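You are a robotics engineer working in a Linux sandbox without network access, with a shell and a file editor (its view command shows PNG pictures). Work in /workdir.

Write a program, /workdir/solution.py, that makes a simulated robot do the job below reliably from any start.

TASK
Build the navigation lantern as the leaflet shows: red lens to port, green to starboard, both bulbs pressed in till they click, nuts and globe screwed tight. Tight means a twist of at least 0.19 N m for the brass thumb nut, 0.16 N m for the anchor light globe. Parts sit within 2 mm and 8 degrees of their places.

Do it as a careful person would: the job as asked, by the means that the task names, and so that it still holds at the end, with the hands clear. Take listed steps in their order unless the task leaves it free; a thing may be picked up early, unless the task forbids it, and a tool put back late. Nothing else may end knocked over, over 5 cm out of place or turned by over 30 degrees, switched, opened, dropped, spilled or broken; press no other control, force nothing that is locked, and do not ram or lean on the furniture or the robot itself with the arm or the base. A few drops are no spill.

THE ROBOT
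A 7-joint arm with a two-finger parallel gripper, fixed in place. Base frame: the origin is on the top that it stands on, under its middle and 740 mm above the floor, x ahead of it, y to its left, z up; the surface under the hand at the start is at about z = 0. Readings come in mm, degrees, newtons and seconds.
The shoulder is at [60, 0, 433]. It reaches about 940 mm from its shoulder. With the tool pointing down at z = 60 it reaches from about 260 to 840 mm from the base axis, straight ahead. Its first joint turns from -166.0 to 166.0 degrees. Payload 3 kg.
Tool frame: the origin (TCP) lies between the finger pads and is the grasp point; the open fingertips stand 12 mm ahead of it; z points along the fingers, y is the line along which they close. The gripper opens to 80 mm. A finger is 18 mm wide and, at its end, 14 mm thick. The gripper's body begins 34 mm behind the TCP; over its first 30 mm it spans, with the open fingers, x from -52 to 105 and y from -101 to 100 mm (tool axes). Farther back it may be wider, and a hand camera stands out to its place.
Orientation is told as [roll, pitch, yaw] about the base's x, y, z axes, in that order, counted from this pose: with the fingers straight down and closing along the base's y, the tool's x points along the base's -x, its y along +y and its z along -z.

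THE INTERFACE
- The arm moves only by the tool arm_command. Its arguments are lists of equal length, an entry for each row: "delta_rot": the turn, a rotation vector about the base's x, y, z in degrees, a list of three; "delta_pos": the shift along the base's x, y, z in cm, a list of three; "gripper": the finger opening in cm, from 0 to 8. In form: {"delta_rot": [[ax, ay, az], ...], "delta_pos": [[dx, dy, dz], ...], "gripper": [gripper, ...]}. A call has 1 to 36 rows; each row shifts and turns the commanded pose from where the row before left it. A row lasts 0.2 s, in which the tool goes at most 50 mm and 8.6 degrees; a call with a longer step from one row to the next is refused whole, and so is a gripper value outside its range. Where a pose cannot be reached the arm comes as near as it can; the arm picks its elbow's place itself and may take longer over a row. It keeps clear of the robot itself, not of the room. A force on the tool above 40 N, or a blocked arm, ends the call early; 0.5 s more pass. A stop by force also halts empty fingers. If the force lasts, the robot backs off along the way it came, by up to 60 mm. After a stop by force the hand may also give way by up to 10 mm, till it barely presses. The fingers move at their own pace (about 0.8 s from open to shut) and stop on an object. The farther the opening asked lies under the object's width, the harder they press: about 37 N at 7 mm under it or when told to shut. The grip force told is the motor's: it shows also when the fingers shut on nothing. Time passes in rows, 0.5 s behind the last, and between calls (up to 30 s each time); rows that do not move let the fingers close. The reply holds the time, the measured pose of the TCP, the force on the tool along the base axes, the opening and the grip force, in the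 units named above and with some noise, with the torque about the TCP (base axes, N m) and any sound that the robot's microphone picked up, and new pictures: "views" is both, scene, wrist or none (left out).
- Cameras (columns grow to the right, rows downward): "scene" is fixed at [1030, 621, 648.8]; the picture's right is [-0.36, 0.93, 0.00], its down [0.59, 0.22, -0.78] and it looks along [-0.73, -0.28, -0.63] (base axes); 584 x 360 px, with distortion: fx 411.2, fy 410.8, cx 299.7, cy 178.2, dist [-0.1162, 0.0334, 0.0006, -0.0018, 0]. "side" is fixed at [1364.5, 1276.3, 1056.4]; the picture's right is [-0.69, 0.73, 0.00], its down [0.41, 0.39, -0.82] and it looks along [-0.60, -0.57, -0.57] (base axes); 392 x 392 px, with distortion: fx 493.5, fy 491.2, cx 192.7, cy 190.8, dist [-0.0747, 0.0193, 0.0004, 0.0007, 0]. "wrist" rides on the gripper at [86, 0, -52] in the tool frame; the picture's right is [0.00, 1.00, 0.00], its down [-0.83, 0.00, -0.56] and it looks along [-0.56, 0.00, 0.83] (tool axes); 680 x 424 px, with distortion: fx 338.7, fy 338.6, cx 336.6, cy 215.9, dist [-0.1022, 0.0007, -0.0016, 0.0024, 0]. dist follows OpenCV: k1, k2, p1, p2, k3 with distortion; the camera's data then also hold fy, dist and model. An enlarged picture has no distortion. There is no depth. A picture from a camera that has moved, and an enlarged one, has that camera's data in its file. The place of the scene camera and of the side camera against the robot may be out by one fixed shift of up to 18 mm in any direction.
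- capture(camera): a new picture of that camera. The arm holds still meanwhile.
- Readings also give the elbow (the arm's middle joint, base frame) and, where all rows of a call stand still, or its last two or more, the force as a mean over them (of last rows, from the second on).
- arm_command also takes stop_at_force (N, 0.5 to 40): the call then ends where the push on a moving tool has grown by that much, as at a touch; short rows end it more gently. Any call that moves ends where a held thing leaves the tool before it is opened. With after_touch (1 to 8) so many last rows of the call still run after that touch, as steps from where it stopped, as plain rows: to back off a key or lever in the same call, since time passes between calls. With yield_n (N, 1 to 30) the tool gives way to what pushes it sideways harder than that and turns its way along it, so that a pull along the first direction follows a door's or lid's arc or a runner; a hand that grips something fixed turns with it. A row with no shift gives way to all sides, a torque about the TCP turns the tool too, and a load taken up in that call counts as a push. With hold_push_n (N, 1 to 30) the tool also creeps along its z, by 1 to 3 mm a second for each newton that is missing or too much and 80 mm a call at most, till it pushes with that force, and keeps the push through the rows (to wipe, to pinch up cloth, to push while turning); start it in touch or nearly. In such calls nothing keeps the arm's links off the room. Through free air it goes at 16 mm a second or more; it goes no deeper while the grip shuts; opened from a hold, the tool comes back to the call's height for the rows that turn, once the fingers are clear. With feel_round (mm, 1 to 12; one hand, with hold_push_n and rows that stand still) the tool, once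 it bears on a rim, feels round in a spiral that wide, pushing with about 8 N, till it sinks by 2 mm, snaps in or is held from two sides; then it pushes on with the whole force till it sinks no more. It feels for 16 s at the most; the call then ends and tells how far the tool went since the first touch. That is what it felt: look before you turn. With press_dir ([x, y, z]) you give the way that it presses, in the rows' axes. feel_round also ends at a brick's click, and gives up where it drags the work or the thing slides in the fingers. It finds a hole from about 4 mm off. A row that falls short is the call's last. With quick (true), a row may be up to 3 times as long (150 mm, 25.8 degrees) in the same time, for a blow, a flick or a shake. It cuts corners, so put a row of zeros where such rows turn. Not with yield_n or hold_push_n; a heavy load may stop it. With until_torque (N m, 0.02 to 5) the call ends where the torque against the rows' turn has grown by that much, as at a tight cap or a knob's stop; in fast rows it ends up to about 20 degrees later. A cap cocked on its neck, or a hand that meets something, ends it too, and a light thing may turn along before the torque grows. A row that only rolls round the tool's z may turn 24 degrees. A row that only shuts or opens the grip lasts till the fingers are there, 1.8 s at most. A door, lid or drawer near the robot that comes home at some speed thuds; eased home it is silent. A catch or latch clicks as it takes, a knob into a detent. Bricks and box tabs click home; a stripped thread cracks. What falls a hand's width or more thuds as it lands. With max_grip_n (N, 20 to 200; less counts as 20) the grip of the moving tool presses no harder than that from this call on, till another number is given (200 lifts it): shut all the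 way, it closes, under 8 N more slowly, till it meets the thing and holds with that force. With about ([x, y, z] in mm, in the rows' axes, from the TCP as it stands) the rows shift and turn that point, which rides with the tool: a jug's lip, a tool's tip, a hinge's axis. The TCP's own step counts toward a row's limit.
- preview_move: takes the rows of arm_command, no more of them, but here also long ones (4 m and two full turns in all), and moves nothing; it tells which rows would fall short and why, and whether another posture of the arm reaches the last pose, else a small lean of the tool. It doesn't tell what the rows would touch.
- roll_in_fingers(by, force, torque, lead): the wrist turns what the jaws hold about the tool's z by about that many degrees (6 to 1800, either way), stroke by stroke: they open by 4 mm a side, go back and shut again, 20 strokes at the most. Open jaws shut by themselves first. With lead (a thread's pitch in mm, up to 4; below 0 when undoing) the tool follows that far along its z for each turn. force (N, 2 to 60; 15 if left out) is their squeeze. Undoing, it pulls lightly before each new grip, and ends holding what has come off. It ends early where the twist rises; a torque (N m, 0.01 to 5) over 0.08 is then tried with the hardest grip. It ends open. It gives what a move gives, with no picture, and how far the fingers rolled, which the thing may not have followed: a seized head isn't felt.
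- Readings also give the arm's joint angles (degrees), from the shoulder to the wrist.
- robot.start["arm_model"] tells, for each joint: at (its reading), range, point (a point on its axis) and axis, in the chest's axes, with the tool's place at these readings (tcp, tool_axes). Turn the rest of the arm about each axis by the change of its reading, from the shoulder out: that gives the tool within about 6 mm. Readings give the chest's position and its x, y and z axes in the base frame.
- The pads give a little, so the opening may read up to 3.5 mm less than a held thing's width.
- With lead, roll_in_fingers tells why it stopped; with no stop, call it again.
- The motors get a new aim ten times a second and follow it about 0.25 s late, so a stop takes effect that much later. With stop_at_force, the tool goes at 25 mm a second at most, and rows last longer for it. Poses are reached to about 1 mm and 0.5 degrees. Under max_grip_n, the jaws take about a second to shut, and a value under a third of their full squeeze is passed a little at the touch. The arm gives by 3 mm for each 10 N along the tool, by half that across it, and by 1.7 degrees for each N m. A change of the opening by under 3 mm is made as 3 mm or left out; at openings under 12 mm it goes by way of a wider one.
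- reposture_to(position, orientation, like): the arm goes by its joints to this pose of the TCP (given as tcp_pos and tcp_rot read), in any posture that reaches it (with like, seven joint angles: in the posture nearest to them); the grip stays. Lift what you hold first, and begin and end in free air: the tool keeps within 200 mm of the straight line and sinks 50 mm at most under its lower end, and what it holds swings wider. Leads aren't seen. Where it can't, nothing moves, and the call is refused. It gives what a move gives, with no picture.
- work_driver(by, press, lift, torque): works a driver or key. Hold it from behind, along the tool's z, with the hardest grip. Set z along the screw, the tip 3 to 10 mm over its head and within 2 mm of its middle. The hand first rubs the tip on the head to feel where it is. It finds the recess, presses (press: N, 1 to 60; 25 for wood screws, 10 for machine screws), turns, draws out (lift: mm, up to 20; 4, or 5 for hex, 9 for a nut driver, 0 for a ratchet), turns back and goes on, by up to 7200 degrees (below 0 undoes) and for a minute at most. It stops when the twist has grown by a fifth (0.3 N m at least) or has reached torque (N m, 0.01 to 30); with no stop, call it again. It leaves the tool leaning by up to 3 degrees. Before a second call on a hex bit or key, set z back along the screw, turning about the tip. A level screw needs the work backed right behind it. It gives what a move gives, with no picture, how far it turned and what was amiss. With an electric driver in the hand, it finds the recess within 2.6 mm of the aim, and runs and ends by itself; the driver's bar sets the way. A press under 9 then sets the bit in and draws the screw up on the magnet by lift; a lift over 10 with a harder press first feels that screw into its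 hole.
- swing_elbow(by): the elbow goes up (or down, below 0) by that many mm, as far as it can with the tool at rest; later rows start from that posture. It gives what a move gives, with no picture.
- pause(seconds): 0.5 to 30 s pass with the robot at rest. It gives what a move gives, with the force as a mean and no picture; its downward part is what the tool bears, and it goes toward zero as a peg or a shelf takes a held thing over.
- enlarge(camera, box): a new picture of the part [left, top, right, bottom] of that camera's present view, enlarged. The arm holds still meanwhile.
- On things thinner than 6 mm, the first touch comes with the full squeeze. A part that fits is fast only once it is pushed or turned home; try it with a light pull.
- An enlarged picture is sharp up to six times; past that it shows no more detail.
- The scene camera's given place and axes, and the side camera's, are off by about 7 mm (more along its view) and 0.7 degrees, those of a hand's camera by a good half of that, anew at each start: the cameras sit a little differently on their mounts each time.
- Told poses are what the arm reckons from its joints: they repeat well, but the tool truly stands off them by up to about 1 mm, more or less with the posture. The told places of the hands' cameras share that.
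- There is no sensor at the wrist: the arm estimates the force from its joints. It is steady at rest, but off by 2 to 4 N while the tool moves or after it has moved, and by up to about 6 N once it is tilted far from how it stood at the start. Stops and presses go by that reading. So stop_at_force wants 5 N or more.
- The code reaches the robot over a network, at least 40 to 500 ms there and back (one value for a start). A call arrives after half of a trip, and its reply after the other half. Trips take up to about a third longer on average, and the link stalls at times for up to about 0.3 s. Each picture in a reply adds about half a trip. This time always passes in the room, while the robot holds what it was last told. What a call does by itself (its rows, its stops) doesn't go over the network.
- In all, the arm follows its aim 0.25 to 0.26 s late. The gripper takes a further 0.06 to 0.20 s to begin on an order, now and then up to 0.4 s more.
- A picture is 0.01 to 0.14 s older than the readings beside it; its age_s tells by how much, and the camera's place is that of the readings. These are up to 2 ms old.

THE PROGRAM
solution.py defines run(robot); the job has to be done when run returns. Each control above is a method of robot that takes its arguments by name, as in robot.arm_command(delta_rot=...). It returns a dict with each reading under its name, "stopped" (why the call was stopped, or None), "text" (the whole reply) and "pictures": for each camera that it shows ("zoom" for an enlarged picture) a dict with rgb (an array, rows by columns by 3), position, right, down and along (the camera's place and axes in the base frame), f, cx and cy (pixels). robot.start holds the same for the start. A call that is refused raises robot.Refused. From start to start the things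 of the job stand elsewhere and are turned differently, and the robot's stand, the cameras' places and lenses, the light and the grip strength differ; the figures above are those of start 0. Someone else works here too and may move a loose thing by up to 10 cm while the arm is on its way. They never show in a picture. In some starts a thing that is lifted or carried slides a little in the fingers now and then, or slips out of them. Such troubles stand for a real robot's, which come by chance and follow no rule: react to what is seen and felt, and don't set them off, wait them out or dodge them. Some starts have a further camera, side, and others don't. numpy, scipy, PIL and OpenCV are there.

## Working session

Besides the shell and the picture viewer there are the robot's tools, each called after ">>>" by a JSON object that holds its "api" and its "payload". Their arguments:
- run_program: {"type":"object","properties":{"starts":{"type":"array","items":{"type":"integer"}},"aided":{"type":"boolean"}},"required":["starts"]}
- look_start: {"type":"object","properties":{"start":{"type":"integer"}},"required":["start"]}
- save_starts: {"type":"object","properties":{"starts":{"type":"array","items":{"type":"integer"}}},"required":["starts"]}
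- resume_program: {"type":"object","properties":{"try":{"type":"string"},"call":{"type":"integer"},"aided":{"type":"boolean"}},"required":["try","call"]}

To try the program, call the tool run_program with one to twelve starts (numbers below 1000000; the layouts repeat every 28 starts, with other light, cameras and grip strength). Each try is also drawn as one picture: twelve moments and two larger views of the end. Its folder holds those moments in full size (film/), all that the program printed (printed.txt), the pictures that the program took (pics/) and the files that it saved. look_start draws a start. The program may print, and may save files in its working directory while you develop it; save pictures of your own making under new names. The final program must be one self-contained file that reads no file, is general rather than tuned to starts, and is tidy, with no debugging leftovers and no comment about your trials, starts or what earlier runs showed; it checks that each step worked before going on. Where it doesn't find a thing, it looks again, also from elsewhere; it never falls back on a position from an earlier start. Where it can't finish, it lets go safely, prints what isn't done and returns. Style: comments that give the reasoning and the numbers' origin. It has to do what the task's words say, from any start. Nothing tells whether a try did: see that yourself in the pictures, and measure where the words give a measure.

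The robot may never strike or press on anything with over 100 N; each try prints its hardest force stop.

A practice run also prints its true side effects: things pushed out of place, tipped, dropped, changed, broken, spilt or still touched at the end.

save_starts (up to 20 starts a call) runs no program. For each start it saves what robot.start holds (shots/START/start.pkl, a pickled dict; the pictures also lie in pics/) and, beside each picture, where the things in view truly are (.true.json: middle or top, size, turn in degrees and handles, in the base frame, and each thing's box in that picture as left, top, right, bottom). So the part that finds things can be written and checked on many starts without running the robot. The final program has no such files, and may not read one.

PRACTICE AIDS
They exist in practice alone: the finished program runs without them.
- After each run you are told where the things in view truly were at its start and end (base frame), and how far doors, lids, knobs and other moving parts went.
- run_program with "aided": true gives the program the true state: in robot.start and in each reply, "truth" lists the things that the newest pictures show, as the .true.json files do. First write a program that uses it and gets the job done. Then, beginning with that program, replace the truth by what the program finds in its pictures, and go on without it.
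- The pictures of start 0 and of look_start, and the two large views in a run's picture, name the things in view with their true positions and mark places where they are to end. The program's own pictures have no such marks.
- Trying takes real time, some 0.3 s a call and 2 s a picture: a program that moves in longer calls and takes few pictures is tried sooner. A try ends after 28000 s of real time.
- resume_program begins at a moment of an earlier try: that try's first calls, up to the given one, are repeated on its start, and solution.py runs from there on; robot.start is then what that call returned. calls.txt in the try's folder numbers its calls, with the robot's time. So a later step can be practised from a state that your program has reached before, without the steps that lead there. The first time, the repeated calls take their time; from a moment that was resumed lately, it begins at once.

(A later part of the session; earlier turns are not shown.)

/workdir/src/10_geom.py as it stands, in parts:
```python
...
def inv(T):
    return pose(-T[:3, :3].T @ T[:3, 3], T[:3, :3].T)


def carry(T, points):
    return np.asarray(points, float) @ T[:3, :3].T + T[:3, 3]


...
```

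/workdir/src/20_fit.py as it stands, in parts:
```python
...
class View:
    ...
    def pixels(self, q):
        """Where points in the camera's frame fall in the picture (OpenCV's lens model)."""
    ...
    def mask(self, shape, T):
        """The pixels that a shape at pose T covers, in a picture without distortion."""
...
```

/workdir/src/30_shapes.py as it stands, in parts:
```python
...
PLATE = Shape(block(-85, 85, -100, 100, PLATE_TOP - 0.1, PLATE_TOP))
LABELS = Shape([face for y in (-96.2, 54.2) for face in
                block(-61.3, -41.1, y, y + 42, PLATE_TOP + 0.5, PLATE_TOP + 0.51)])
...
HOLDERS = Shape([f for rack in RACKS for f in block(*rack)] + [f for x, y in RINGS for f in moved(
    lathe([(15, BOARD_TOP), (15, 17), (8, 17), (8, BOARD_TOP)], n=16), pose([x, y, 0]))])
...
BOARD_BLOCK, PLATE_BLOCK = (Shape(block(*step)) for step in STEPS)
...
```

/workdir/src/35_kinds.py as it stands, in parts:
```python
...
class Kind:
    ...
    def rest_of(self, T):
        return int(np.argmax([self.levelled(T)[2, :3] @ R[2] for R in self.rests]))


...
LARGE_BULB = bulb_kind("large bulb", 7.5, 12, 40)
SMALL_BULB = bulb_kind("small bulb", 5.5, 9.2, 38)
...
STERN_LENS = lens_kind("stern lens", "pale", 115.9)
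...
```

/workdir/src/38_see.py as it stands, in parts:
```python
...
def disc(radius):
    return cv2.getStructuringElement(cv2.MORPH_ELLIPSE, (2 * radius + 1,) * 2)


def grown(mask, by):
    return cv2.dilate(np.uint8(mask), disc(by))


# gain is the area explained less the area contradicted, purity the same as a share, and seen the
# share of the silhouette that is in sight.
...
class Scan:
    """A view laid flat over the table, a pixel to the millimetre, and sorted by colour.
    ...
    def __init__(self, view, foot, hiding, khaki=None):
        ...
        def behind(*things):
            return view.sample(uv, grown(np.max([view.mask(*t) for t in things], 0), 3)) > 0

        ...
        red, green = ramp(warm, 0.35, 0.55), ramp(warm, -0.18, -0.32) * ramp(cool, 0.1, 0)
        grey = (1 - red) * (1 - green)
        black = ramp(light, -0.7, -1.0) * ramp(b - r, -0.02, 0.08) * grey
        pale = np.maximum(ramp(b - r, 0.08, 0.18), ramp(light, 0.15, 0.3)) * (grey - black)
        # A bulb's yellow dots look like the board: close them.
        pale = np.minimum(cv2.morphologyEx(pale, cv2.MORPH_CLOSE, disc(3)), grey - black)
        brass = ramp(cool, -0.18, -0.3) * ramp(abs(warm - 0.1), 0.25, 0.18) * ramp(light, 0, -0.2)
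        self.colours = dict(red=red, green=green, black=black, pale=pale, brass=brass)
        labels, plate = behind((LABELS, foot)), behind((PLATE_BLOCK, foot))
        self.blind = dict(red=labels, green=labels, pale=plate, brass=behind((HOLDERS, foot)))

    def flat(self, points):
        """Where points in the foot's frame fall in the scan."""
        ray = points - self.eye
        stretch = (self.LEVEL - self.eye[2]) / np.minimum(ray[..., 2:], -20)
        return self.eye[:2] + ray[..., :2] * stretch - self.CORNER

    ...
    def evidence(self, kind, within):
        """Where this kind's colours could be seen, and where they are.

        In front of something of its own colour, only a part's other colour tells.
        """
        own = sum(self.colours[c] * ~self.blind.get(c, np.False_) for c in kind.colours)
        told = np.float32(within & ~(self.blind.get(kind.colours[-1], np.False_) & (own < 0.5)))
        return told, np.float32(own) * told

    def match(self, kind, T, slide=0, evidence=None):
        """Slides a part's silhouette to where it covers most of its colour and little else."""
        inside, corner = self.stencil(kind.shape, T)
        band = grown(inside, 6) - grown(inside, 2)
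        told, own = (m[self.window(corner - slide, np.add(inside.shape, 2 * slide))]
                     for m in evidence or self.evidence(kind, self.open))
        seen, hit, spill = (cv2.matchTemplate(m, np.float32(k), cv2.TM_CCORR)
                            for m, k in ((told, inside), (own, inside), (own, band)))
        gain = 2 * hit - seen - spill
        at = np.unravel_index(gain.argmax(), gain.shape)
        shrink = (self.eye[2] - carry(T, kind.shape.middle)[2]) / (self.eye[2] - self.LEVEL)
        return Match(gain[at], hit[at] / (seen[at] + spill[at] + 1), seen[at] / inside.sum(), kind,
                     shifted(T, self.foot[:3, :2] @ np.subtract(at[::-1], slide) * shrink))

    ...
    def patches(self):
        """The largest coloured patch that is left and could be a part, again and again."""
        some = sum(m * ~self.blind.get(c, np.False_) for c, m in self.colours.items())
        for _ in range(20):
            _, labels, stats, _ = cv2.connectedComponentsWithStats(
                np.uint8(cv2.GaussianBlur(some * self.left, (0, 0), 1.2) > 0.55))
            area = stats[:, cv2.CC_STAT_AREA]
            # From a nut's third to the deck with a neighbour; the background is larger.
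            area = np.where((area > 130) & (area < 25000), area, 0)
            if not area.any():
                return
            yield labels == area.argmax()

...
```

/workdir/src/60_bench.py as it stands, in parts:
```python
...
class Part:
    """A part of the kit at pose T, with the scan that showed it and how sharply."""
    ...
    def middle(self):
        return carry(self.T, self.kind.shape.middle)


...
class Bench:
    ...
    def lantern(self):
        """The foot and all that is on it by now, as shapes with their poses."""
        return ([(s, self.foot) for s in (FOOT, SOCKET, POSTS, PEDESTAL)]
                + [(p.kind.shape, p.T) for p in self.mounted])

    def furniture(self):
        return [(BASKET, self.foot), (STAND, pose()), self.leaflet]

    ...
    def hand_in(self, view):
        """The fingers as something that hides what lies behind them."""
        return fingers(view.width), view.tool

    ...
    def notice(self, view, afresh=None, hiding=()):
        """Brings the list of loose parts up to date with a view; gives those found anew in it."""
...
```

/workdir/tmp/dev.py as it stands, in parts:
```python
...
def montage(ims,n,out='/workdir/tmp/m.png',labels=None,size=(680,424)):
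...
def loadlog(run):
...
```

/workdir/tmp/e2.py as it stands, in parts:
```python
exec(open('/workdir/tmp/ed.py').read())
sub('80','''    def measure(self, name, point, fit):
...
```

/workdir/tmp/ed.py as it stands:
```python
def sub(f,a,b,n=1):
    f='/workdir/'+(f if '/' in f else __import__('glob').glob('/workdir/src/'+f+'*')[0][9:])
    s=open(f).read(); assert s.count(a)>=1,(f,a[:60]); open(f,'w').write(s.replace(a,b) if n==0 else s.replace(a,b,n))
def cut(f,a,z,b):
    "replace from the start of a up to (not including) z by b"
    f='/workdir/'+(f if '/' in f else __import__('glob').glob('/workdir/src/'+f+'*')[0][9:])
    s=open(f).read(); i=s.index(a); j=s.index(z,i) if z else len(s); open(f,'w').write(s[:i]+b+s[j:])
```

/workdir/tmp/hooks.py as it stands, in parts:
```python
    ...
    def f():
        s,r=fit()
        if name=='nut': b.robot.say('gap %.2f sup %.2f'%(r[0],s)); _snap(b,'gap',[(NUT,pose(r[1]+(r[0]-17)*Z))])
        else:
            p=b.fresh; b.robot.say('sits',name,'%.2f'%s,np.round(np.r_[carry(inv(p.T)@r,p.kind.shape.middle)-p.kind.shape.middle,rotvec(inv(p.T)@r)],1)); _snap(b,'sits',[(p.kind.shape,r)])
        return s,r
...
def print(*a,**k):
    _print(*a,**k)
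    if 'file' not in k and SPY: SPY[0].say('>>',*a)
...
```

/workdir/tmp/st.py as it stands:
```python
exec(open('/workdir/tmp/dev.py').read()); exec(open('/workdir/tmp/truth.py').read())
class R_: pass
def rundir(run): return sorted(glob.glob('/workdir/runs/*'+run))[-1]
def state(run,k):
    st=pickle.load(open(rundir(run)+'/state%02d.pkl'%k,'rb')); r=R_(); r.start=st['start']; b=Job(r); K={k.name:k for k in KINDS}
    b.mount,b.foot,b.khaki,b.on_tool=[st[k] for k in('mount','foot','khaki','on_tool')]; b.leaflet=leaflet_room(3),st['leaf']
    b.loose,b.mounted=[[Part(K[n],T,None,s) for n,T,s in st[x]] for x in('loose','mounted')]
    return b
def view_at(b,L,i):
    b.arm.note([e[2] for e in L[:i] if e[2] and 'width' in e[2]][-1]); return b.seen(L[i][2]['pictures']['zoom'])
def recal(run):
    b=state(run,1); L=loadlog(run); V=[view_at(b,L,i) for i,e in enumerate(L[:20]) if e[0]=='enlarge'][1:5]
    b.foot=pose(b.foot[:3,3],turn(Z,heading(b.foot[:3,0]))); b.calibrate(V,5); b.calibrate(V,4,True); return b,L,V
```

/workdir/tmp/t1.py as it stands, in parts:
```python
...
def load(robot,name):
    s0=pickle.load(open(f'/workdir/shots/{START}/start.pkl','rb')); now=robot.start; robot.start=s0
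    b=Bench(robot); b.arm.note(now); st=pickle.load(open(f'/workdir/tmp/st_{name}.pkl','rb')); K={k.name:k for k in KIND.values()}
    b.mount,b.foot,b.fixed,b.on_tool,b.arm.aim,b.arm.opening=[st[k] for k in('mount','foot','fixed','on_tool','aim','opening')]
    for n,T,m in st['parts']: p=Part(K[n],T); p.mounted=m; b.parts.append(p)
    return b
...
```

>>> {"api": "run_program", "payload": {"starts": [58,73,69,75,72,61]}}

```text
start 58: the program ran to its end; ended at 208 s after 119 calls; force stops 0; side effects: none; picture: runs/035_start58/film.png
truly, at the start (base frame, mm): light screen middle [176.0, 348.0, 32.0], turned -92.0 degrees; light screen middle [387.0, 597.0, 32.0], turned -33.0 degrees; red side lens middle [258.0, 760.0, 32.0], turned -130.0 degrees; white stern lens middle [148.0, 730.0, 32.0], turned 26.0 degrees; green side lens middle [169.0, 451.0, 32.0], turned 78.0 degrees; lantern deck middle [369.0, 195.0, 18.0], turned -90.0 degrees; large lantern bulb middle [443.0, 512.0, 21.0], turned 155.0 degrees; small lantern bulb middle [395.0, 75.0, 28.0], turned -90.0 degrees; brass thumb nut middle [170.0, 83.0, 17.0], turned -172.0 degrees; brass thumb nut middle [270.0, 203.0, 17.0], turned -85.0 degrees; brass thumb nut middle [278.0, 138.0, 17.0], turned -173.0 degrees; anchor light globe middle [289.0, 33.0, 37.0], turned 134.0 degrees; lantern kit board middle [295.0, 395.0, 9.0], turned -90.0 degrees; lantern foot middle [320.0, 395.0, 58.0], turned -90.0 degrees
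truly, at the end (base frame, mm): light screen middle [176.0, 348.0, 32.0], turned -92.0 degrees; light screen middle [387.0, 597.0, 32.0], turned -33.0 degrees; red side lens middle [258.0, 760.0, 32.0], turned -130.0 degrees; white stern lens middle [254.0, 323.0, 44.0], turned 80.0 degrees; green side lens middle [169.0, 451.0, 32.0], turned 78.0 degrees; lantern deck middle [369.0, 195.0, 18.0], turned -90.0 degrees; large lantern bulb middle [379.0, 320.0, 33.0], turned 30.0 degrees; small lantern bulb middle [262.0, 474.0, 40.0], turned -70.0 degrees; brass thumb nut middle [170.0, 83.0, 17.0], turned -172.0 degrees; brass thumb nut middle [270.0, 203.0, 17.0], turned -85.0 degrees; brass thumb nut middle [278.0, 138.0, 17.0], turned -173.0 degrees; anchor light globe middle [289.0, 33.0, 37.0], turned 134.0 degrees; lantern foot middle [320.0, 395.0, 58.0], turned -90.0 degrees; lantern kit board middle [295.0, 395.0, 9.0], turned -90.0 degrees; lantern leaflet middle [585.0, 380.0, 133.0], turned -89.0 degrees
reached 1 t0 real 83 calls 21
stern lens (0, array([254., 323.,  42.]))
large bulb (1, array([378., 321.,  32.]))
small bulb (0, array([262., 475.,  39.]))

start 73: the program ran to its end; ended at 198 s after 120 calls; force stops 0; side effects: none; picture: runs/035_start73/film.png
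truly, at the start (base frame, mm): light screen middle [725.0, 238.0, 32.0], turned -53.0 degrees; light screen middle [286.0, 156.0, 32.0], turned -76.0 degrees; red side lens middle [739.0, 396.0, 32.0], turned -28.0 degrees; white stern lens middle [642.0, 417.0, 32.0], turned -52.0 degrees; green side lens middle [466.0, 426.0, 32.0], turned 2.0 degrees; lantern deck middle [195.0, 231.0, 18.0], turned 180.0 degrees; large lantern bulb middle [541.0, 298.0, 22.0], turned -161.0 degrees; small lantern bulb middle [240.0, 337.0, 18.0], turned 100.0 degrees; brass thumb nut middle [171.0, 402.0, 17.0], turned 144.0 degrees; brass thumb nut middle [125.0, 436.0, 17.0], turned 152.0 degrees; brass thumb nut middle [137.0, 335.0, 17.0], turned 150.0 degrees; anchor light globe middle [25.0, 378.0, 37.0], turned -64.0 degrees; lantern foot middle [395.0, 280.0, 58.0], turned 180.0 degrees; lantern kit board middle [395.0, 305.0, 9.0], turned 180.0 degrees
truly, at the end (base frame, mm): light screen middle [725.0, 238.0, 32.0], turned -53.0 degrees; light screen middle [286.0, 156.0, 32.0], turned -76.0 degrees; red side lens middle [739.0, 396.0, 32.0], turned -28.0 degrees; white stern lens middle [473.0, 226.0, 44.0], turned -100.0 degrees; green side lens middle [466.0, 426.0, 32.0], turned 2.0 degrees; lantern deck middle [195.0, 231.0, 18.0], turned 180.0 degrees; large lantern bulb middle [324.0, 349.0, 33.0], turned 70.0 degrees; small lantern bulb middle [321.0, 222.0, 30.0], turned 150.0 degrees; brass thumb nut middle [171.0, 402.0, 17.0], turned 144.0 degrees; brass thumb nut middle [125.0, 436.0, 17.0], turned 152.0 degrees; brass thumb nut middle [137.0, 335.0, 17.0], turned 150.0 degrees; anchor light globe middle [25.0, 378.0, 37.0], turned -64.0 degrees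; lantern leaflet middle [434.0, 15.0, 133.0], turned 178.0 degrees; lantern foot middle [395.0, 280.0, 58.0], turned 180.0 degrees; lantern kit board middle [395.0, 305.0, 9.0], turned 180.0 degrees
truly, parts that move: blue mailer left front ear turns from 90 (shut) to 0 (open) degrees: -0 at the start, -0 to -0 on the way, -0 at the end; blue mailer front wall turns from 90 (shut) to 0 (open) degrees: 0 at the start, 0 to 0 on the way, 0 at the end
reached 1 t0 real 89 calls 22
stern lens (0, array([473., 226.,  42.]))
large bulb (1, array([323., 346.,  32.]))
small bulb (1, array([321., 222.,  29.]))

start 69: the program ran to its end; ended at 208 s after 115 calls; force stops 0; side effects: none; picture: runs/035_start69/film.png
truly, at the start (base frame, mm): light screen middle [739.0, 230.0, 32.0], turned -45.0 degrees; light screen middle [559.0, 197.0, 32.0], turned -94.0 degrees; red side lens middle [631.0, 320.0, 32.0], turned -90.0 degrees; white stern lens middle [614.0, 428.0, 32.0], turned -28.0 degrees; green side lens middle [715.0, 198.0, 32.0], turned -132.0 degrees; lantern deck middle [399.0, -123.0, 18.0], turned -135.0 degrees; large lantern bulb middle [586.0, 157.0, 21.0], turned 32.0 degrees; small lantern bulb middle [332.0, -226.0, 28.0], turned -135.0 degrees; brass thumb nut middle [180.0, -59.0, 17.0], turned -153.0 degrees; brass thumb nut middle [284.0, 49.0, 17.0], turned 78.0 degrees; brass thumb nut middle [262.0, -52.0, 17.0], turned -170.0 degrees; anchor light globe middle [228.0, -149.0, 37.0], turned 28.0 degrees; lantern kit board middle [488.0, 71.0, 9.0], turned -135.0 degrees; lantern foot middle [506.0, 53.0, 58.0], turned -135.0 degrees
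truly, at the end (base frame, mm): light screen middle [739.0, 230.0, 32.0], turned -45.0 degrees; light screen middle [585.0, 240.0, 17.0], turned -1.0 degrees; red side lens middle [631.0, 320.0, 32.0], turned -90.0 degrees; white stern lens middle [521.0, 150.0, 44.0], turned 0.0 degrees; green side lens middle [715.0, 198.0, 32.0], turned -132.0 degrees; lantern deck middle [399.0, -123.0, 18.0], turned -135.0 degrees; large lantern bulb middle [599.0, 68.0, 33.0], turned 71.0 degrees; small lantern bulb middle [494.0, -41.0, 40.0], turned -70.0 degrees; brass thumb nut middle [180.0, -59.0, 17.0], turned -153.0 degrees; brass thumb nut middle [284.0, 49.0, 17.0], turned 78.0 degrees; brass thumb nut middle [262.0, -52.0, 17.0], turned -170.0 degrees; anchor light globe middle [228.0, -149.0, 37.0], turned 28.0 degrees; lantern foot middle [506.0, 53.0, 58.0], turned -135.0 degrees; lantern kit board middle [488.0, 71.0, 9.0], turned -135.0 degrees
reached 1 t0 real 98 calls 22
stern lens (0, array([521., 151.,  42.]))
large bulb (1, array([599.,  70.,  32.]))
small bulb (0, array([494., -40.,  39.]))

start 75: the program ran to its end; ended at 203 s after 119 calls; force stops 0; side effects: none; picture: runs/035_start75/film.png
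truly, at the start (base frame, mm): light screen middle [767.0, -394.0, 32.0], turned -57.0 degrees; light screen middle [446.0, -446.0, 32.0], turned -73.0 degrees; red side lens middle [727.0, -304.0, 32.0], turned 178.0 degrees; white stern lens middle [740.0, -223.0, 32.0], turned -32.0 degrees; green side lens middle [592.0, -158.0, 32.0], turned -68.0 degrees; lantern deck middle [195.0, -369.0, 18.0], turned 180.0 degrees; large lantern bulb middle [511.0, -458.0, 21.0], turned -175.0 degrees; small lantern bulb middle [187.0, -263.0, 18.0], turned -112.0 degrees; brass thumb nut middle [256.0, -264.0, 17.0], turned -18.0 degrees; brass thumb nut middle [231.0, -142.0, 17.0], turned 77.0 degrees; brass thumb nut middle [139.0, -240.0, 17.0], turned -128.0 degrees; anchor light globe middle [16.0, -207.0, 37.0], turned -16.0 degrees; lantern kit board middle [395.0, -295.0, 9.0], turned 180.0 degrees; lantern foot middle [395.0, -320.0, 58.0], turned 180.0 degrees
truly, at the end (base frame, mm): light screen middle [767.0, -394.0, 32.0], turned -57.0 degrees; light screen middle [446.0, -446.0, 32.0], turned -73.0 degrees; red side lens middle [727.0, -304.0, 32.0], turned 178.0 degrees; white stern lens middle [472.0, -375.0, 44.0], turned -122.0 degrees; green side lens middle [592.0, -158.0, 32.0], turned -68.0 degrees; lantern deck middle [195.0, -369.0, 18.0], turned 180.0 degrees; large lantern bulb middle [474.0, -254.0, 33.0], turned -43.0 degrees; small lantern bulb middle [325.0, -375.0, 30.0], turned -50.0 degrees; brass thumb nut middle [256.0, -264.0, 17.0], turned -18.0 degrees; brass thumb nut middle [231.0, -142.0, 17.0], turned 77.0 degrees; brass thumb nut middle [139.0, -240.0, 17.0], turned -128.0 degrees; anchor light globe middle [16.0,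 -207.0, 37.0], turned -16.0 degrees; lantern leaflet middle [377.0, -598.0, 133.0], turned 178.0 degrees; lantern foot middle [395.0, -320.0, 58.0], turned 180.0 degrees; lantern kit board middle [395.0, -295.0, 9.0], turned 180.0 degrees
reached 1 t0 real 102 calls 22
stern lens (0, array([ 473., -376.,   43.]))
large bulb (1, array([ 475., -256.,   32.]))
small bulb (1, array([ 325., -375.,   29.]))

start 72: the program ran to its end; ended at 216 s after 117 calls; force stops 0; side effects: none; picture: runs/035_start72/film.png
truly, at the start (base frame, mm): light screen middle [366.0, 163.0, 32.0], turned 26.0 degrees; light screen middle [574.0, -68.0, 32.0], turned 30.0 degrees; red side lens middle [578.0, 387.0, 12.0], turned 133.0 degrees; white stern lens middle [712.0, 332.0, 32.0], turned -56.0 degrees; green side lens middle [795.0, 257.0, 32.0], turned 86.0 degrees; lantern deck middle [399.0, -123.0, 18.0], turned -135.0 degrees; large lantern bulb middle [731.0, 108.0, 21.0], turned -107.0 degrees; small lantern bulb middle [332.0, -226.0, 28.0], turned -135.0 degrees; brass thumb nut middle [293.0, -56.0, 17.0], turned -34.0 degrees; brass thumb nut middle [293.0, 55.0, 17.0], turned -23.0 degrees; brass thumb nut middle [203.0, -66.0, 17.0], turned -6.0 degrees; anchor light globe middle [233.0, -216.0, 37.0], turned 126.0 degrees; lantern foot middle [506.0, 53.0, 58.0], turned -135.0 degrees; lantern kit board middle [488.0, 71.0, 9.0], turned -135.0 degrees
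truly, at the end (base frame, mm): light screen middle [366.0, 163.0, 32.0], turned 26.0 degrees; light screen middle [574.0, -68.0, 32.0], turned 30.0 degrees; red side lens middle [578.0, 387.0, 12.0], turned 133.0 degrees; white stern lens middle [605.0, 65.0, 44.0], turned -81.0 degrees; green side lens middle [795.0, 257.0, 32.0], turned 86.0 degrees; lantern deck middle [399.0, -123.0, 18.0], turned -135.0 degrees; large lantern bulb middle [414.0, 43.0, 33.0], turned -150.0 degrees; small lantern bulb middle [495.0, -41.0, 40.0], turned -91.0 degrees; brass thumb nut middle [293.0, -56.0, 17.0], turned -34.0 degrees; brass thumb nut middle [293.0, 55.0, 17.0], turned -23.0 degrees; brass thumb nut middle [203.0, -66.0, 17.0], turned -6.0 degrees; anchor light globe middle [233.0, -216.0, 37.0], turned 126.0 degrees; lantern foot middle [506.0, 53.0, 58.0], turned -135.0 degrees; lantern kit board middle [488.0, 71.0, 9.0], turned -135.0 degrees; lantern leaflet middle [668.0, -159.0, 133.0], turned -133.0 degrees
reached 1 t0 real 102 calls 21
stern lens (0, array([605.,  64.,  43.]))
large bulb (1, array([414.,  43.,  32.]))
small bulb (0, array([495., -41.,  39.]))

start 61: the program ran to its end; ended at 184 s after 107 calls; force stops 0; side effects: none; picture: runs/035_start61/film.png
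truly, at the start (base frame, mm): light screen middle [54.0, 543.0, 23.0], turned 34.0 degrees; light screen middle [438.0, 409.0, 32.0], turned -167.0 degrees; red side lens middle [147.0, 669.0, 32.0], turned -143.0 degrees; white stern lens middle [245.0, 661.0, 32.0], turned -109.0 degrees; green side lens middle [382.0, 725.0, 32.0], turned 111.0 degrees; lantern deck middle [369.0, 195.0, 18.0], turned -90.0 degrees; large lantern bulb middle [296.0, 607.0, 21.0], turned -78.0 degrees; small lantern bulb middle [171.0, 155.0, 18.0], turned 60.0 degrees; brass thumb nut middle [164.0, 283.0, 17.0], turned -107.0 degrees; brass thumb nut middle [249.0, 233.0, 17.0], turned -176.0 degrees; brass thumb nut middle [305.0, 39.0, 17.0], turned -19.0 degrees; anchor light globe middle [231.0, 50.0, 37.0], turned -1.0 degrees; lantern foot middle [320.0, 395.0, 58.0], turned -90.0 degrees; lantern kit board middle [295.0, 395.0, 9.0], turned -90.0 degrees
truly, at the end (base frame, mm): light screen middle [54.0, 543.0, 23.0], turned 34.0 degrees; light screen middle [438.0, 409.0, 32.0], turned -167.0 degrees; red side lens middle [147.0, 669.0, 32.0], turned -143.0 degrees; white stern lens middle [370.0, 636.0, 32.0], turned -120.0 degrees; green side lens middle [382.0, 725.0, 32.0], turned 111.0 degrees; lantern deck middle [369.0, 195.0, 18.0], turned -90.0 degrees; large lantern bulb middle [374.0, 473.0, 33.0], turned 50.0 degrees; small lantern bulb middle [174.0, 155.0, 18.0], turned -13.0 degrees; brass thumb nut middle [164.0, 283.0, 17.0], turned -108.0 degrees; brass thumb nut middle [249.0, 233.0, 17.0], turned -176.0 degrees; brass thumb nut middle [305.0, 39.0, 17.0], turned -19.0 degrees; anchor light globe middle [231.0, 50.0, 37.0], turned -1.0 degrees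; lantern foot middle [320.0, 395.0, 58.0], turned -90.0 degrees; lantern kit board middle [295.0, 395.0, 9.0], turned -90.0 degrees; lantern leaflet middle [577.0, 363.0, 133.0], turned -91.0 degrees
reached 1 t0 real 92 calls 21
the stern lens met something above the board
large bulb (1, array([374., 473.,  32.]))
small bulb None
```

```bash
cd /workdir; cat > tmp/pl.py <<'E'
exec(open('/workdir/tmp/st.py').read())
TR={'035_start58':[(254,323,44),(379,320,33),(262,474,40)],'035_start73':[(473,226,44),(324,349,33),(321,222,30)],
'035_start69':[(521,150,44),(599,68,33),(494,-41,40)],'035_start75':[(472,-375,44),(474,-254,33),(325,-375,30)],
'035_start72':[(605,65,44),(414,43,33),(495,-41,40)],'035_start61':[None,(374,473,33),None],'034_start69':[(516,142,31),None,None]}
PK=[STERN_LENS,LARGE_BULB,SMALL_BULB]
def plate_views(run):
    L=loadlog(run); k=6 if run[:3]=='034' else 50; b=state(run,k)
    st=pickle.load(open(rundir(run)+'/state%02d.pkl'%k,'rb'))
    ns=[282,285,289,332,337,342,352,357,393] if k==6 else [i for i,e in enumerate(L) if e[0]=='enlarge' and i>st['call']]
    b.loose=[p for p in b.loose if not any(t is not None and p.kind is kk for t,kk in zip(TR[run],PK))]
    return b,[(n,view_at(b,L,n)) for n in ns]
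E
cat > tmp/q17.py <<'E'
exec(open('/workdir/tmp/pl.py').read())
ims=[];lab=[]
for run in ('035_start58','035_start73','035_start75','035_start72'):
    b,V=plate_views(run)
    for (n,v),P in zip((V[0],V[3],V[6]),TR[run]):
        q=carry(inv(v.camera),P); uv=v.pixels(q[None])[0]; r=int(v.f[0]*50/np.linalg.norm(q)); u0,v0=np.int32(uv)
        c=np.log(v.smooth+4); m=v.mask(PLATE,b.foot)>0
        for s,T in [*b.lantern(),(LABELS,b.foot),b.hand_in(v)]: m&=v.mask(s,T)==0
        d=c[...,2]-c[...,0]; d=d-np.median(d[m])
        for im in (v.rgb[...,::-1].astype(np.uint8),cv2.applyColorMap(np.uint8(np.clip(128+d*1000,0,255)),cv2.COLORMAP_JET)):
            ims.append(cv2.copyMakeBorder(im,r,r,r,r,0)[v0:v0+2*r,u0:u0+2*r]); lab.append(run[-2:]+' %d'%n)
montage(ims,6,labels=lab,size=(210,210))
E
python tmp/q17.py; grep '#' runs/035_start69/trace.txt | cut -c1-170 | sed -n 9,32p
```

```text
   # >> reached 1 t0 real 98 calls 22
   # notice 1.5s ['stern lens r0 [614.1,428.4,31.6] s1.8', 'red lens r0 [631.0,320.8,31.1] s1.5'] gone ['stern lens', 'red lens']
   # plan 0.1s stern lens cost 1.0 final False w4 o16 T0 tilt 0>0 to [491.4,150.9,20.0] r0
   # notice 0.7s ['stern lens r0 [613.9,428.1,31.5] s3.3'] gone ['stern lens']
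   # inhand stern lens 0.87/169 [-0.  -0.3 -0.   0.9  0.1  0.2] w 4.5 
   # inhand stern lens 0.99/169 [-0.1 -0.3 -0.1  0.9  0.   0.2] w 4.5 
   # >> stern lens (0, array([521., 151.,  42.]))
   # notice 4.1s ['green lens r0 [715.1,199.0,31.2] s0.8', 'large bulb r1 [587.1,155.6,20.8] s1.7', 'screen r0 [558.3,198.0,31.3] s1.5'] gone ['green lens', 'screen', 'la
   # plan 0.2s large bulb cost 10.8 final False w24 o36 T1 tilt 0>0 to [580.1,77.3,32.0] r1
   # notice 2.8s ['large bulb r1 [587.2,155.5,21.1] s5.5', 'screen r0 [559.0,197.5,31.8] s3.5'] gone ['large bulb', 'screen']
   # inhand large bulb 0.99/169 [-0.  -0.1  0.  -0.2 -0.2 -1.2] w 22.5 
   # inhand large bulb 1.00/168 [-0.  -0.1  0.  -0.2 -0.3 -1.2] w 22.5 
   # >> large bulb (1, array([599.,  70.,  32.]))
   # notice 4.7s ['deck r0 [398.3,-121.9,17.9] s1.5', 'small bulb r0 [332.3,-226.0,27.7] s1.9'] gone ['deck', 'small bulb']
   # plan 0.2s small bulb cost 0.2 final False w18 o30 T0 tilt 0>0 to [494.5,-40.1,20.0] r0
   # notice 2.5s ['small bulb r0 [332.7,-226.1,27.9] s5.4'] gone ['small bulb']
   # inhand small bulb 1.00/181 [ 0.1  0.1  0.   0.1 -0.3 -0.3] w 17.8 
   # inhand small bulb 0.93/179 [ 0.1  0.   0.   0.1 -0.6 -0.2] w 17.8 
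   # >> small bulb (0, array([494., -40.,  39.]))
   # VIEWS 82
   # STATE 50 call 82
```

View /workdir/tmp/m.png

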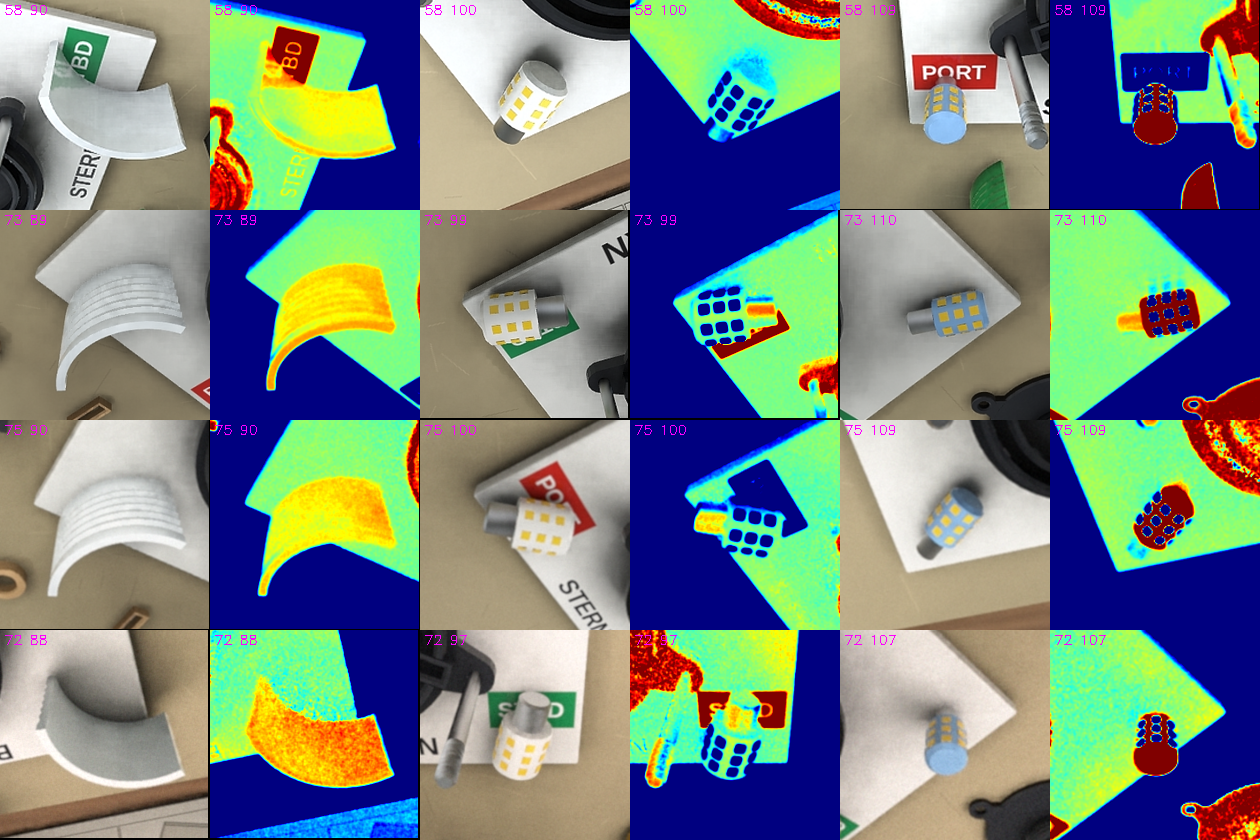

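```bash
cd /workdir; cp -r src src_bak11; cat > tmp/e3.py <<'E'
exec(open('/workdir/tmp/ed.py').read())
sub('38','''        labels, plate = behind((LABELS, foot)), behind((PLATE_BLOCK, foot))
        self.blind = dict(red=labels, green=labels, pale=plate, brass=behind((HOLDERS, foot)))
''','''        # Where the ground has a part's own colour, that colour is no sign of the part.
        labels, plate = behind((LABELS, foot)), grown(behind((PLATE_BLOCK, foot)), 2) > 0
        top = self.open & (grown(~behind((PLATE, foot)), 6) == 0) & (pale > 0.9)
        self.blind = dict(red=labels, green=labels, black=np.False_, brass=behind((HOLDERS, foot)),
                          pale=plate & ~tinted(r, light, b, top))
''')
sub('38','''# gain is the area''','''def tinted(red, green, blue, top):
    """Where something pale lies before the white plate, from the logarithms of the colours.

    The stern lens is 0.03 to 0.07 bluer than the plate's top, whose own tint varies with the
    light; the bulbs' dots are 0.3 yellower.
    """
    if top.sum() < 2000:
        return np.False_
    tint = cv2.GaussianBlur(blue - red, (0, 0), 1)
    tint -= np.polyfit(green[top], tint[top].clip(*np.percentile(tint[top], [10, 80])), 1)[0] * green
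    bluer = np.uint8(tint > np.median(tint[top]) + 0.022)
    dots = np.uint8(top & (blue - green < np.median((blue - green)[top]) - 0.12))
    marks = cv2.morphologyEx(bluer | grown(dots, 1), cv2.MORPH_CLOSE, disc(2))
    return cv2.morphologyEx(marks, cv2.MORPH_OPEN, disc(2)) > 0


# gain is the area''')
cut('38','''        """Where this kind's colours could be seen, and where they are.''','''    def match(self''','''        """How much each place tells of this kind, and where its colours are."""
        own = sum(self.colours[c] * ~self.blind[c] for c in kind.colours)
        unsure = sum(self.colours[c] * self.blind[c] for c in kind.colours)
        return np.float32(within * (1 - 0.75 * unsure)), np.float32(within * own)

''')
sub('38',"self.blind.get(c, np.False_) for c, m","self.blind[c] for c, m")
E
cat tmp/ed.py; python tmp/e3.py; sed -n '/def evidence/,/def match/p' src/38_see.py
cat > tmp/q18.py <<'E'
exec(open('/workdir/tmp/pl.py').read())
for run in sys.argv[1:]:
    b,V=plate_views(run); base=list(b.loose); print(run); ims=[]
    for n,v in V:
        b.loose=[Part(p.kind,p.T,None,9) for p in base]; t=time.time(); F=b.notice(v); s=''
        sc=Scan(v,b.foot,[b.hand_in(v),*b.lantern(),*b.furniture()],b.khaki); w=np.s_[330:630,260:500]
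        ims.append(np.uint8(np.dstack([sc.open*90,sc.colours['pale']*~sc.blind['pale']*sc.open*255,sc.colours['pale']*sc.blind['pale']*sc.open*120]))[w])
        for k,P in zip(PK,TR[run]):
            if P is None: continue
            f=[p for p in F if np.linalg.norm(p.middle()-P)<25]; F=[p for p in F if p not in f]
            uv=sc.flat(carry(inv(b.foot),P)).astype(int); vis=sc.open[uv[1]-12:uv[1]+12,uv[0]-12:uv[0]+12].mean()
            s+=' | %-22s'%(','.join('%s r%d e%.0f s%.1f'%('ok' if p.kind is k else p.kind.name,p.kind.rest_of(p.T),np.linalg.norm(p.middle()-P),p.sharp) for p in f) or ('MISS d%.0f'%np.linalg.norm(v.camera[:3,3]-P) if vis>.7 else '-'))
        print(' ',n,'%.0fs'%(time.time()-t),s,[(p.kind.name,carry(inv(b.foot),p.middle()).round().tolist()) for p in F],flush=True)
    cv2.imwrite('tmp/pl_%s.png'%run,np.hstack(ims[:8]))
E
(python tmp/q18.py 035_start58 035_start73 035_start69 034_start69 > tmp/a.txt & python tmp/q18.py 035_start75 035_start72 035_start61 > tmp/b.txt; wait); cat tmp/a.txt tmp/b.txt
```

```text
def sub(f,a,b,n=1):
    f='/workdir/'+(f if '/' in f else __import__('glob').glob('/workdir/src/'+f+'*')[0][9:])
    s=open(f).read(); assert s.count(a)>=1,(f,a[:60]); open(f,'w').write(s.replace(a,b) if n==0 else s.replace(a,b,n))
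def cut(f,a,z,b):
    "replace from the start of a up to (not including) z by b"
    f='/workdir/'+(f if '/' in f else __import__('glob').glob('/workdir/src/'+f+'*')[0][9:])
    s=open(f).read(); i=s.index(a); j=s.index(z,i) if z else len(s); open(f,'w').write(s[:i]+b+s[j:])
    def evidence(self, kind, within):
        """How much each place tells of this kind, and where its colours are."""
        own = sum(self.colours[c] * ~self.blind[c] for c in kind.colours)
        unsure = sum(self.colours[c] * self.blind[c] for c in kind.colours)
        return np.float32(within * (1 - 0.75 * unsure)), np.float32(within * own)

    def match(self, kind, T, slide=0, evidence=None):
035_start58
  90 6s  | ok r0 e1 s1.4          | ok r1 e2 s0.9          | MISS d296              [('small bulb', [-64.0, 128.0, 18.0])]
  94 3s  | ok r0 e1 s1.8          | -                      | MISS d246              [('large bulb', [-45.0, 113.0, 21.0])]
  97 3s  | ok r0 e2 s0.7          | ok r0 e17 s0.5         | ok r0 e1 s0.8          []
  100 4s  | -                      | MISS d184              | -                      []
  103 3s  | ok r0 e1 s1.3          | ok r1 e2 s1.3          | ok r0 e3 s0.7          []
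  106 3s  | ok r0 e3 s0.4          | ok r1 e2 s0.5          | -                      []
  109 2s  | ok r0 e2 s1.1          | -                      | ok r0 e1 s1.8          []
  112 3s  | ok r2 e16 s0.6         | -                      | ok r0 e1 s1.8          []
  115 4s  | ok r0 e2 s0.6          | small bulb r0 e13 s0.8 | ok r1 e19 s0.7         [('small bulb', [-74.0, 0.0, 29.0])]
  118 5s  | ok r0 e2 s0.8          | small bulb r0 e13 s0.7 | MISS d364              [('small bulb', [-65.0, 106.0, 18.0])]
035_start73
  89 2s  | ok r0 e1 s2.4          | -                      | -                      []
  93 1s  | ok r0 e1 s2.8          | -                      | -                      []
  96 3s  | ok r0 e2 s0.7          | ok r1 e5 s0.4          | ok r1 e6 s0.3          []
  99 3s  | -                      | ok r1 e1 s1.5          | -                      [('stern lens', [96.0, 90.0, 20.0])]
  104 3s  | -                      | ok r1 e1 s1.1          | ok r1 e1 s1.5          []
  107 5s  | ok r0 e2 s0.8          | small bulb r1 e13 s0.5 | ok r1 e1 s0.9          []
  110 2s  | -                      | small bulb r1 e12 s0.6 | ok r1 e1 s2.2          []
  113 1s  | -                      | -                      | ok r1 e1 s1.8          []
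  116 3s  | ok r0 e3 s0.7          | small bulb r1 e12 s0.3 | ok r1 e1 s0.7          []
  119 4s  | ok r0 e2 s0.9          | small bulb r1 e17 s0.3 | ok r1 e2 s0.7          []
035_start69
  87 2s  | ok r0 e1 s1.7          | -                      | -                      [('screen', [-77.0, 189.0, 18.0])]
  90 3s  | ok r0 e1 s1.4          | -                      | -                      [('screen', [-77.0, 188.0, 18.0])]
  93 4s  | MISS d302              | MISS d365              | ok r0 e2 s0.4          [('screen', [-75.0, 189.0, 15.0]), ('small bulb', [-80.0, -5.0, 35.0])]
  96 3s  | ok r0 e1 s1.5          | ok r1 e1 s1.0          | -                      []
  99 4s  | ok r0 e1 s1.6          | small bulb r1 e9 s0.9  | ok r0 e1 s1.2          [('screen', [-77.0, 189.0, 17.0])]
  102 6s  | ok r0 e4 s0.3          | ok r1 e1 s0.5          | ok r0 e1 s0.8          [('screen', [-79.0, 191.0, 15.0]), ('small bulb', [80.0, -4.0, 29.0])]
  105 2s  | -                      | -                      | ok r0 e1 s1.8          [('small bulb', [57.0, 103.0, 18.0])]
  108 3s  | MISS d289              | -                      | ok r0 e1 s1.8          []
  111 3s  | ok r0 e21 s0.4         | ok r0 e8 s0.5          | ok r0 e1 s0.7          []
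  114 4s  | MISS d273              | MISS d346              | ok r0 e2 s0.6          [('screen', [-75.0, 189.0, 15.0]), ('small bulb', [-81.0, -11.0, 29.0])]
034_start69
  282 1s  | ok r2 e2 s0.5          []
  285 2s  | ok r2 e2 s0.7          []
  289 1s  | ok r2 e1 s2.0          []
  332 1s  | ok r2 e2 s1.6          []
  337 1s  | ok r2 e2 s2.0          []
  342 1s  | ok r2 e2 s1.7          []
  352 1s  | ok r2 e3 s1.7          []
  357 1s  | ok r2 e2 s2.0          []
  393 1s  | ok r1 e18 s1.3         []
035_start75
  90 2s  | ok r0 e2 s2.0          | -                      | -                      []
  94 2s  | ok r0 e0 s2.2          | -                      | ok r1 e12 s0.7         []
  97 5s  | ok r0 e2 s0.7          | small bulb r1 e5 s0.6  | ok r1 e1 s0.3          []
  100 3s  | ok r0 e2 s1.9          | small bulb r1 e6 s1.4  | -                      []
  103 4s  | ok r0 e1 s1.8          | ok r1 e1 s1.1          | -                      []
  106 2s  | ok r0 e3 s0.5          | small bulb r1 e8 s0.4  | -                      []
  109 3s  | ok r0 e2 s0.7          | -                      | ok r1 e2 s1.6          []
  112 3s  | -                      | -                      | ok r1 e1 s1.6          [('small bulb', [63.0, 111.0, 18.0])]
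  115 3s  | ok r0 e2 s0.7          | -                      | ok r1 e3 s0.6          []
  118 3s  | ok r0 e3 s0.7          | MISS d383              | large bulb r1 e4 s0.7  []
035_start72
  88 4s  | ok r0 e2 s2.0          | -                      | ok r0 e2 s1.2          []
  91 4s  | ok r0 e1 s2.5          | -                      | -                      []
  94 7s  | ok r0 e1 s0.6          | -                      | MISS d328              []
  97 2s  | -                      | ok r1 e1 s1.5          | -                      []
  101 7s  | -                      | ok r1 e1 s1.6          | ok r0 e2 s2.2          []
  104 5s  | ok r0 e2 s0.8          | small bulb r1 e6 s0.5  | ok r1 e19 s0.5         [('small bulb', [-79.0, 7.0, 29.0])]
  107 3s  | ok r0 e1 s0.9          | -                      | ok r0 e0 s1.7          []
  110 5s  | large bulb r0 e24 s0.6 | MISS d254              | ok r0 e1 s1.8          [('small bulb', [-90.0, -60.0, 19.0])]
  113 6s  | -                      | ok r1 e4 s0.5          | MISS d308              [('large bulb', [62.0, 115.0, 21.0]), ('large bulb', [67.0, -48.0, 32.0]), ('small bulb', [87.0, 168.0, 18.0])]
  116 4s  | ok r0 e2 s0.5          | ok r1 e1 s0.5          | ok r0 e2 s0.8          []
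035_start61
  79 1s  | -                      []
  82 0s  | -                      []
  85 1s  | -                      []
  88 1s  | ok r1 e1 s1.4          []
  91 1s  | ok r1 e1 s1.4          []
  94 3s  | small bulb r1 e8 s0.4  [('small bulb', [79.0, 1.0, 29.0])]
  97 0s  | -                      []
  100 6s  | ok r1 e1 s0.7          []
  103 4s  | small bulb r1 e8 s0.4  []
  106 1s  | MISS d367              []
```

```bash
cd /workdir; python - <<'E'
import cv2,numpy as np
cv2.imwrite('tmp/m.png',np.vstack([cv2.imread('tmp/pl_035_start%d.png'%n)[:,:1680] for n in (58,69,72,75)]))
E
```

```text
(no output)
```

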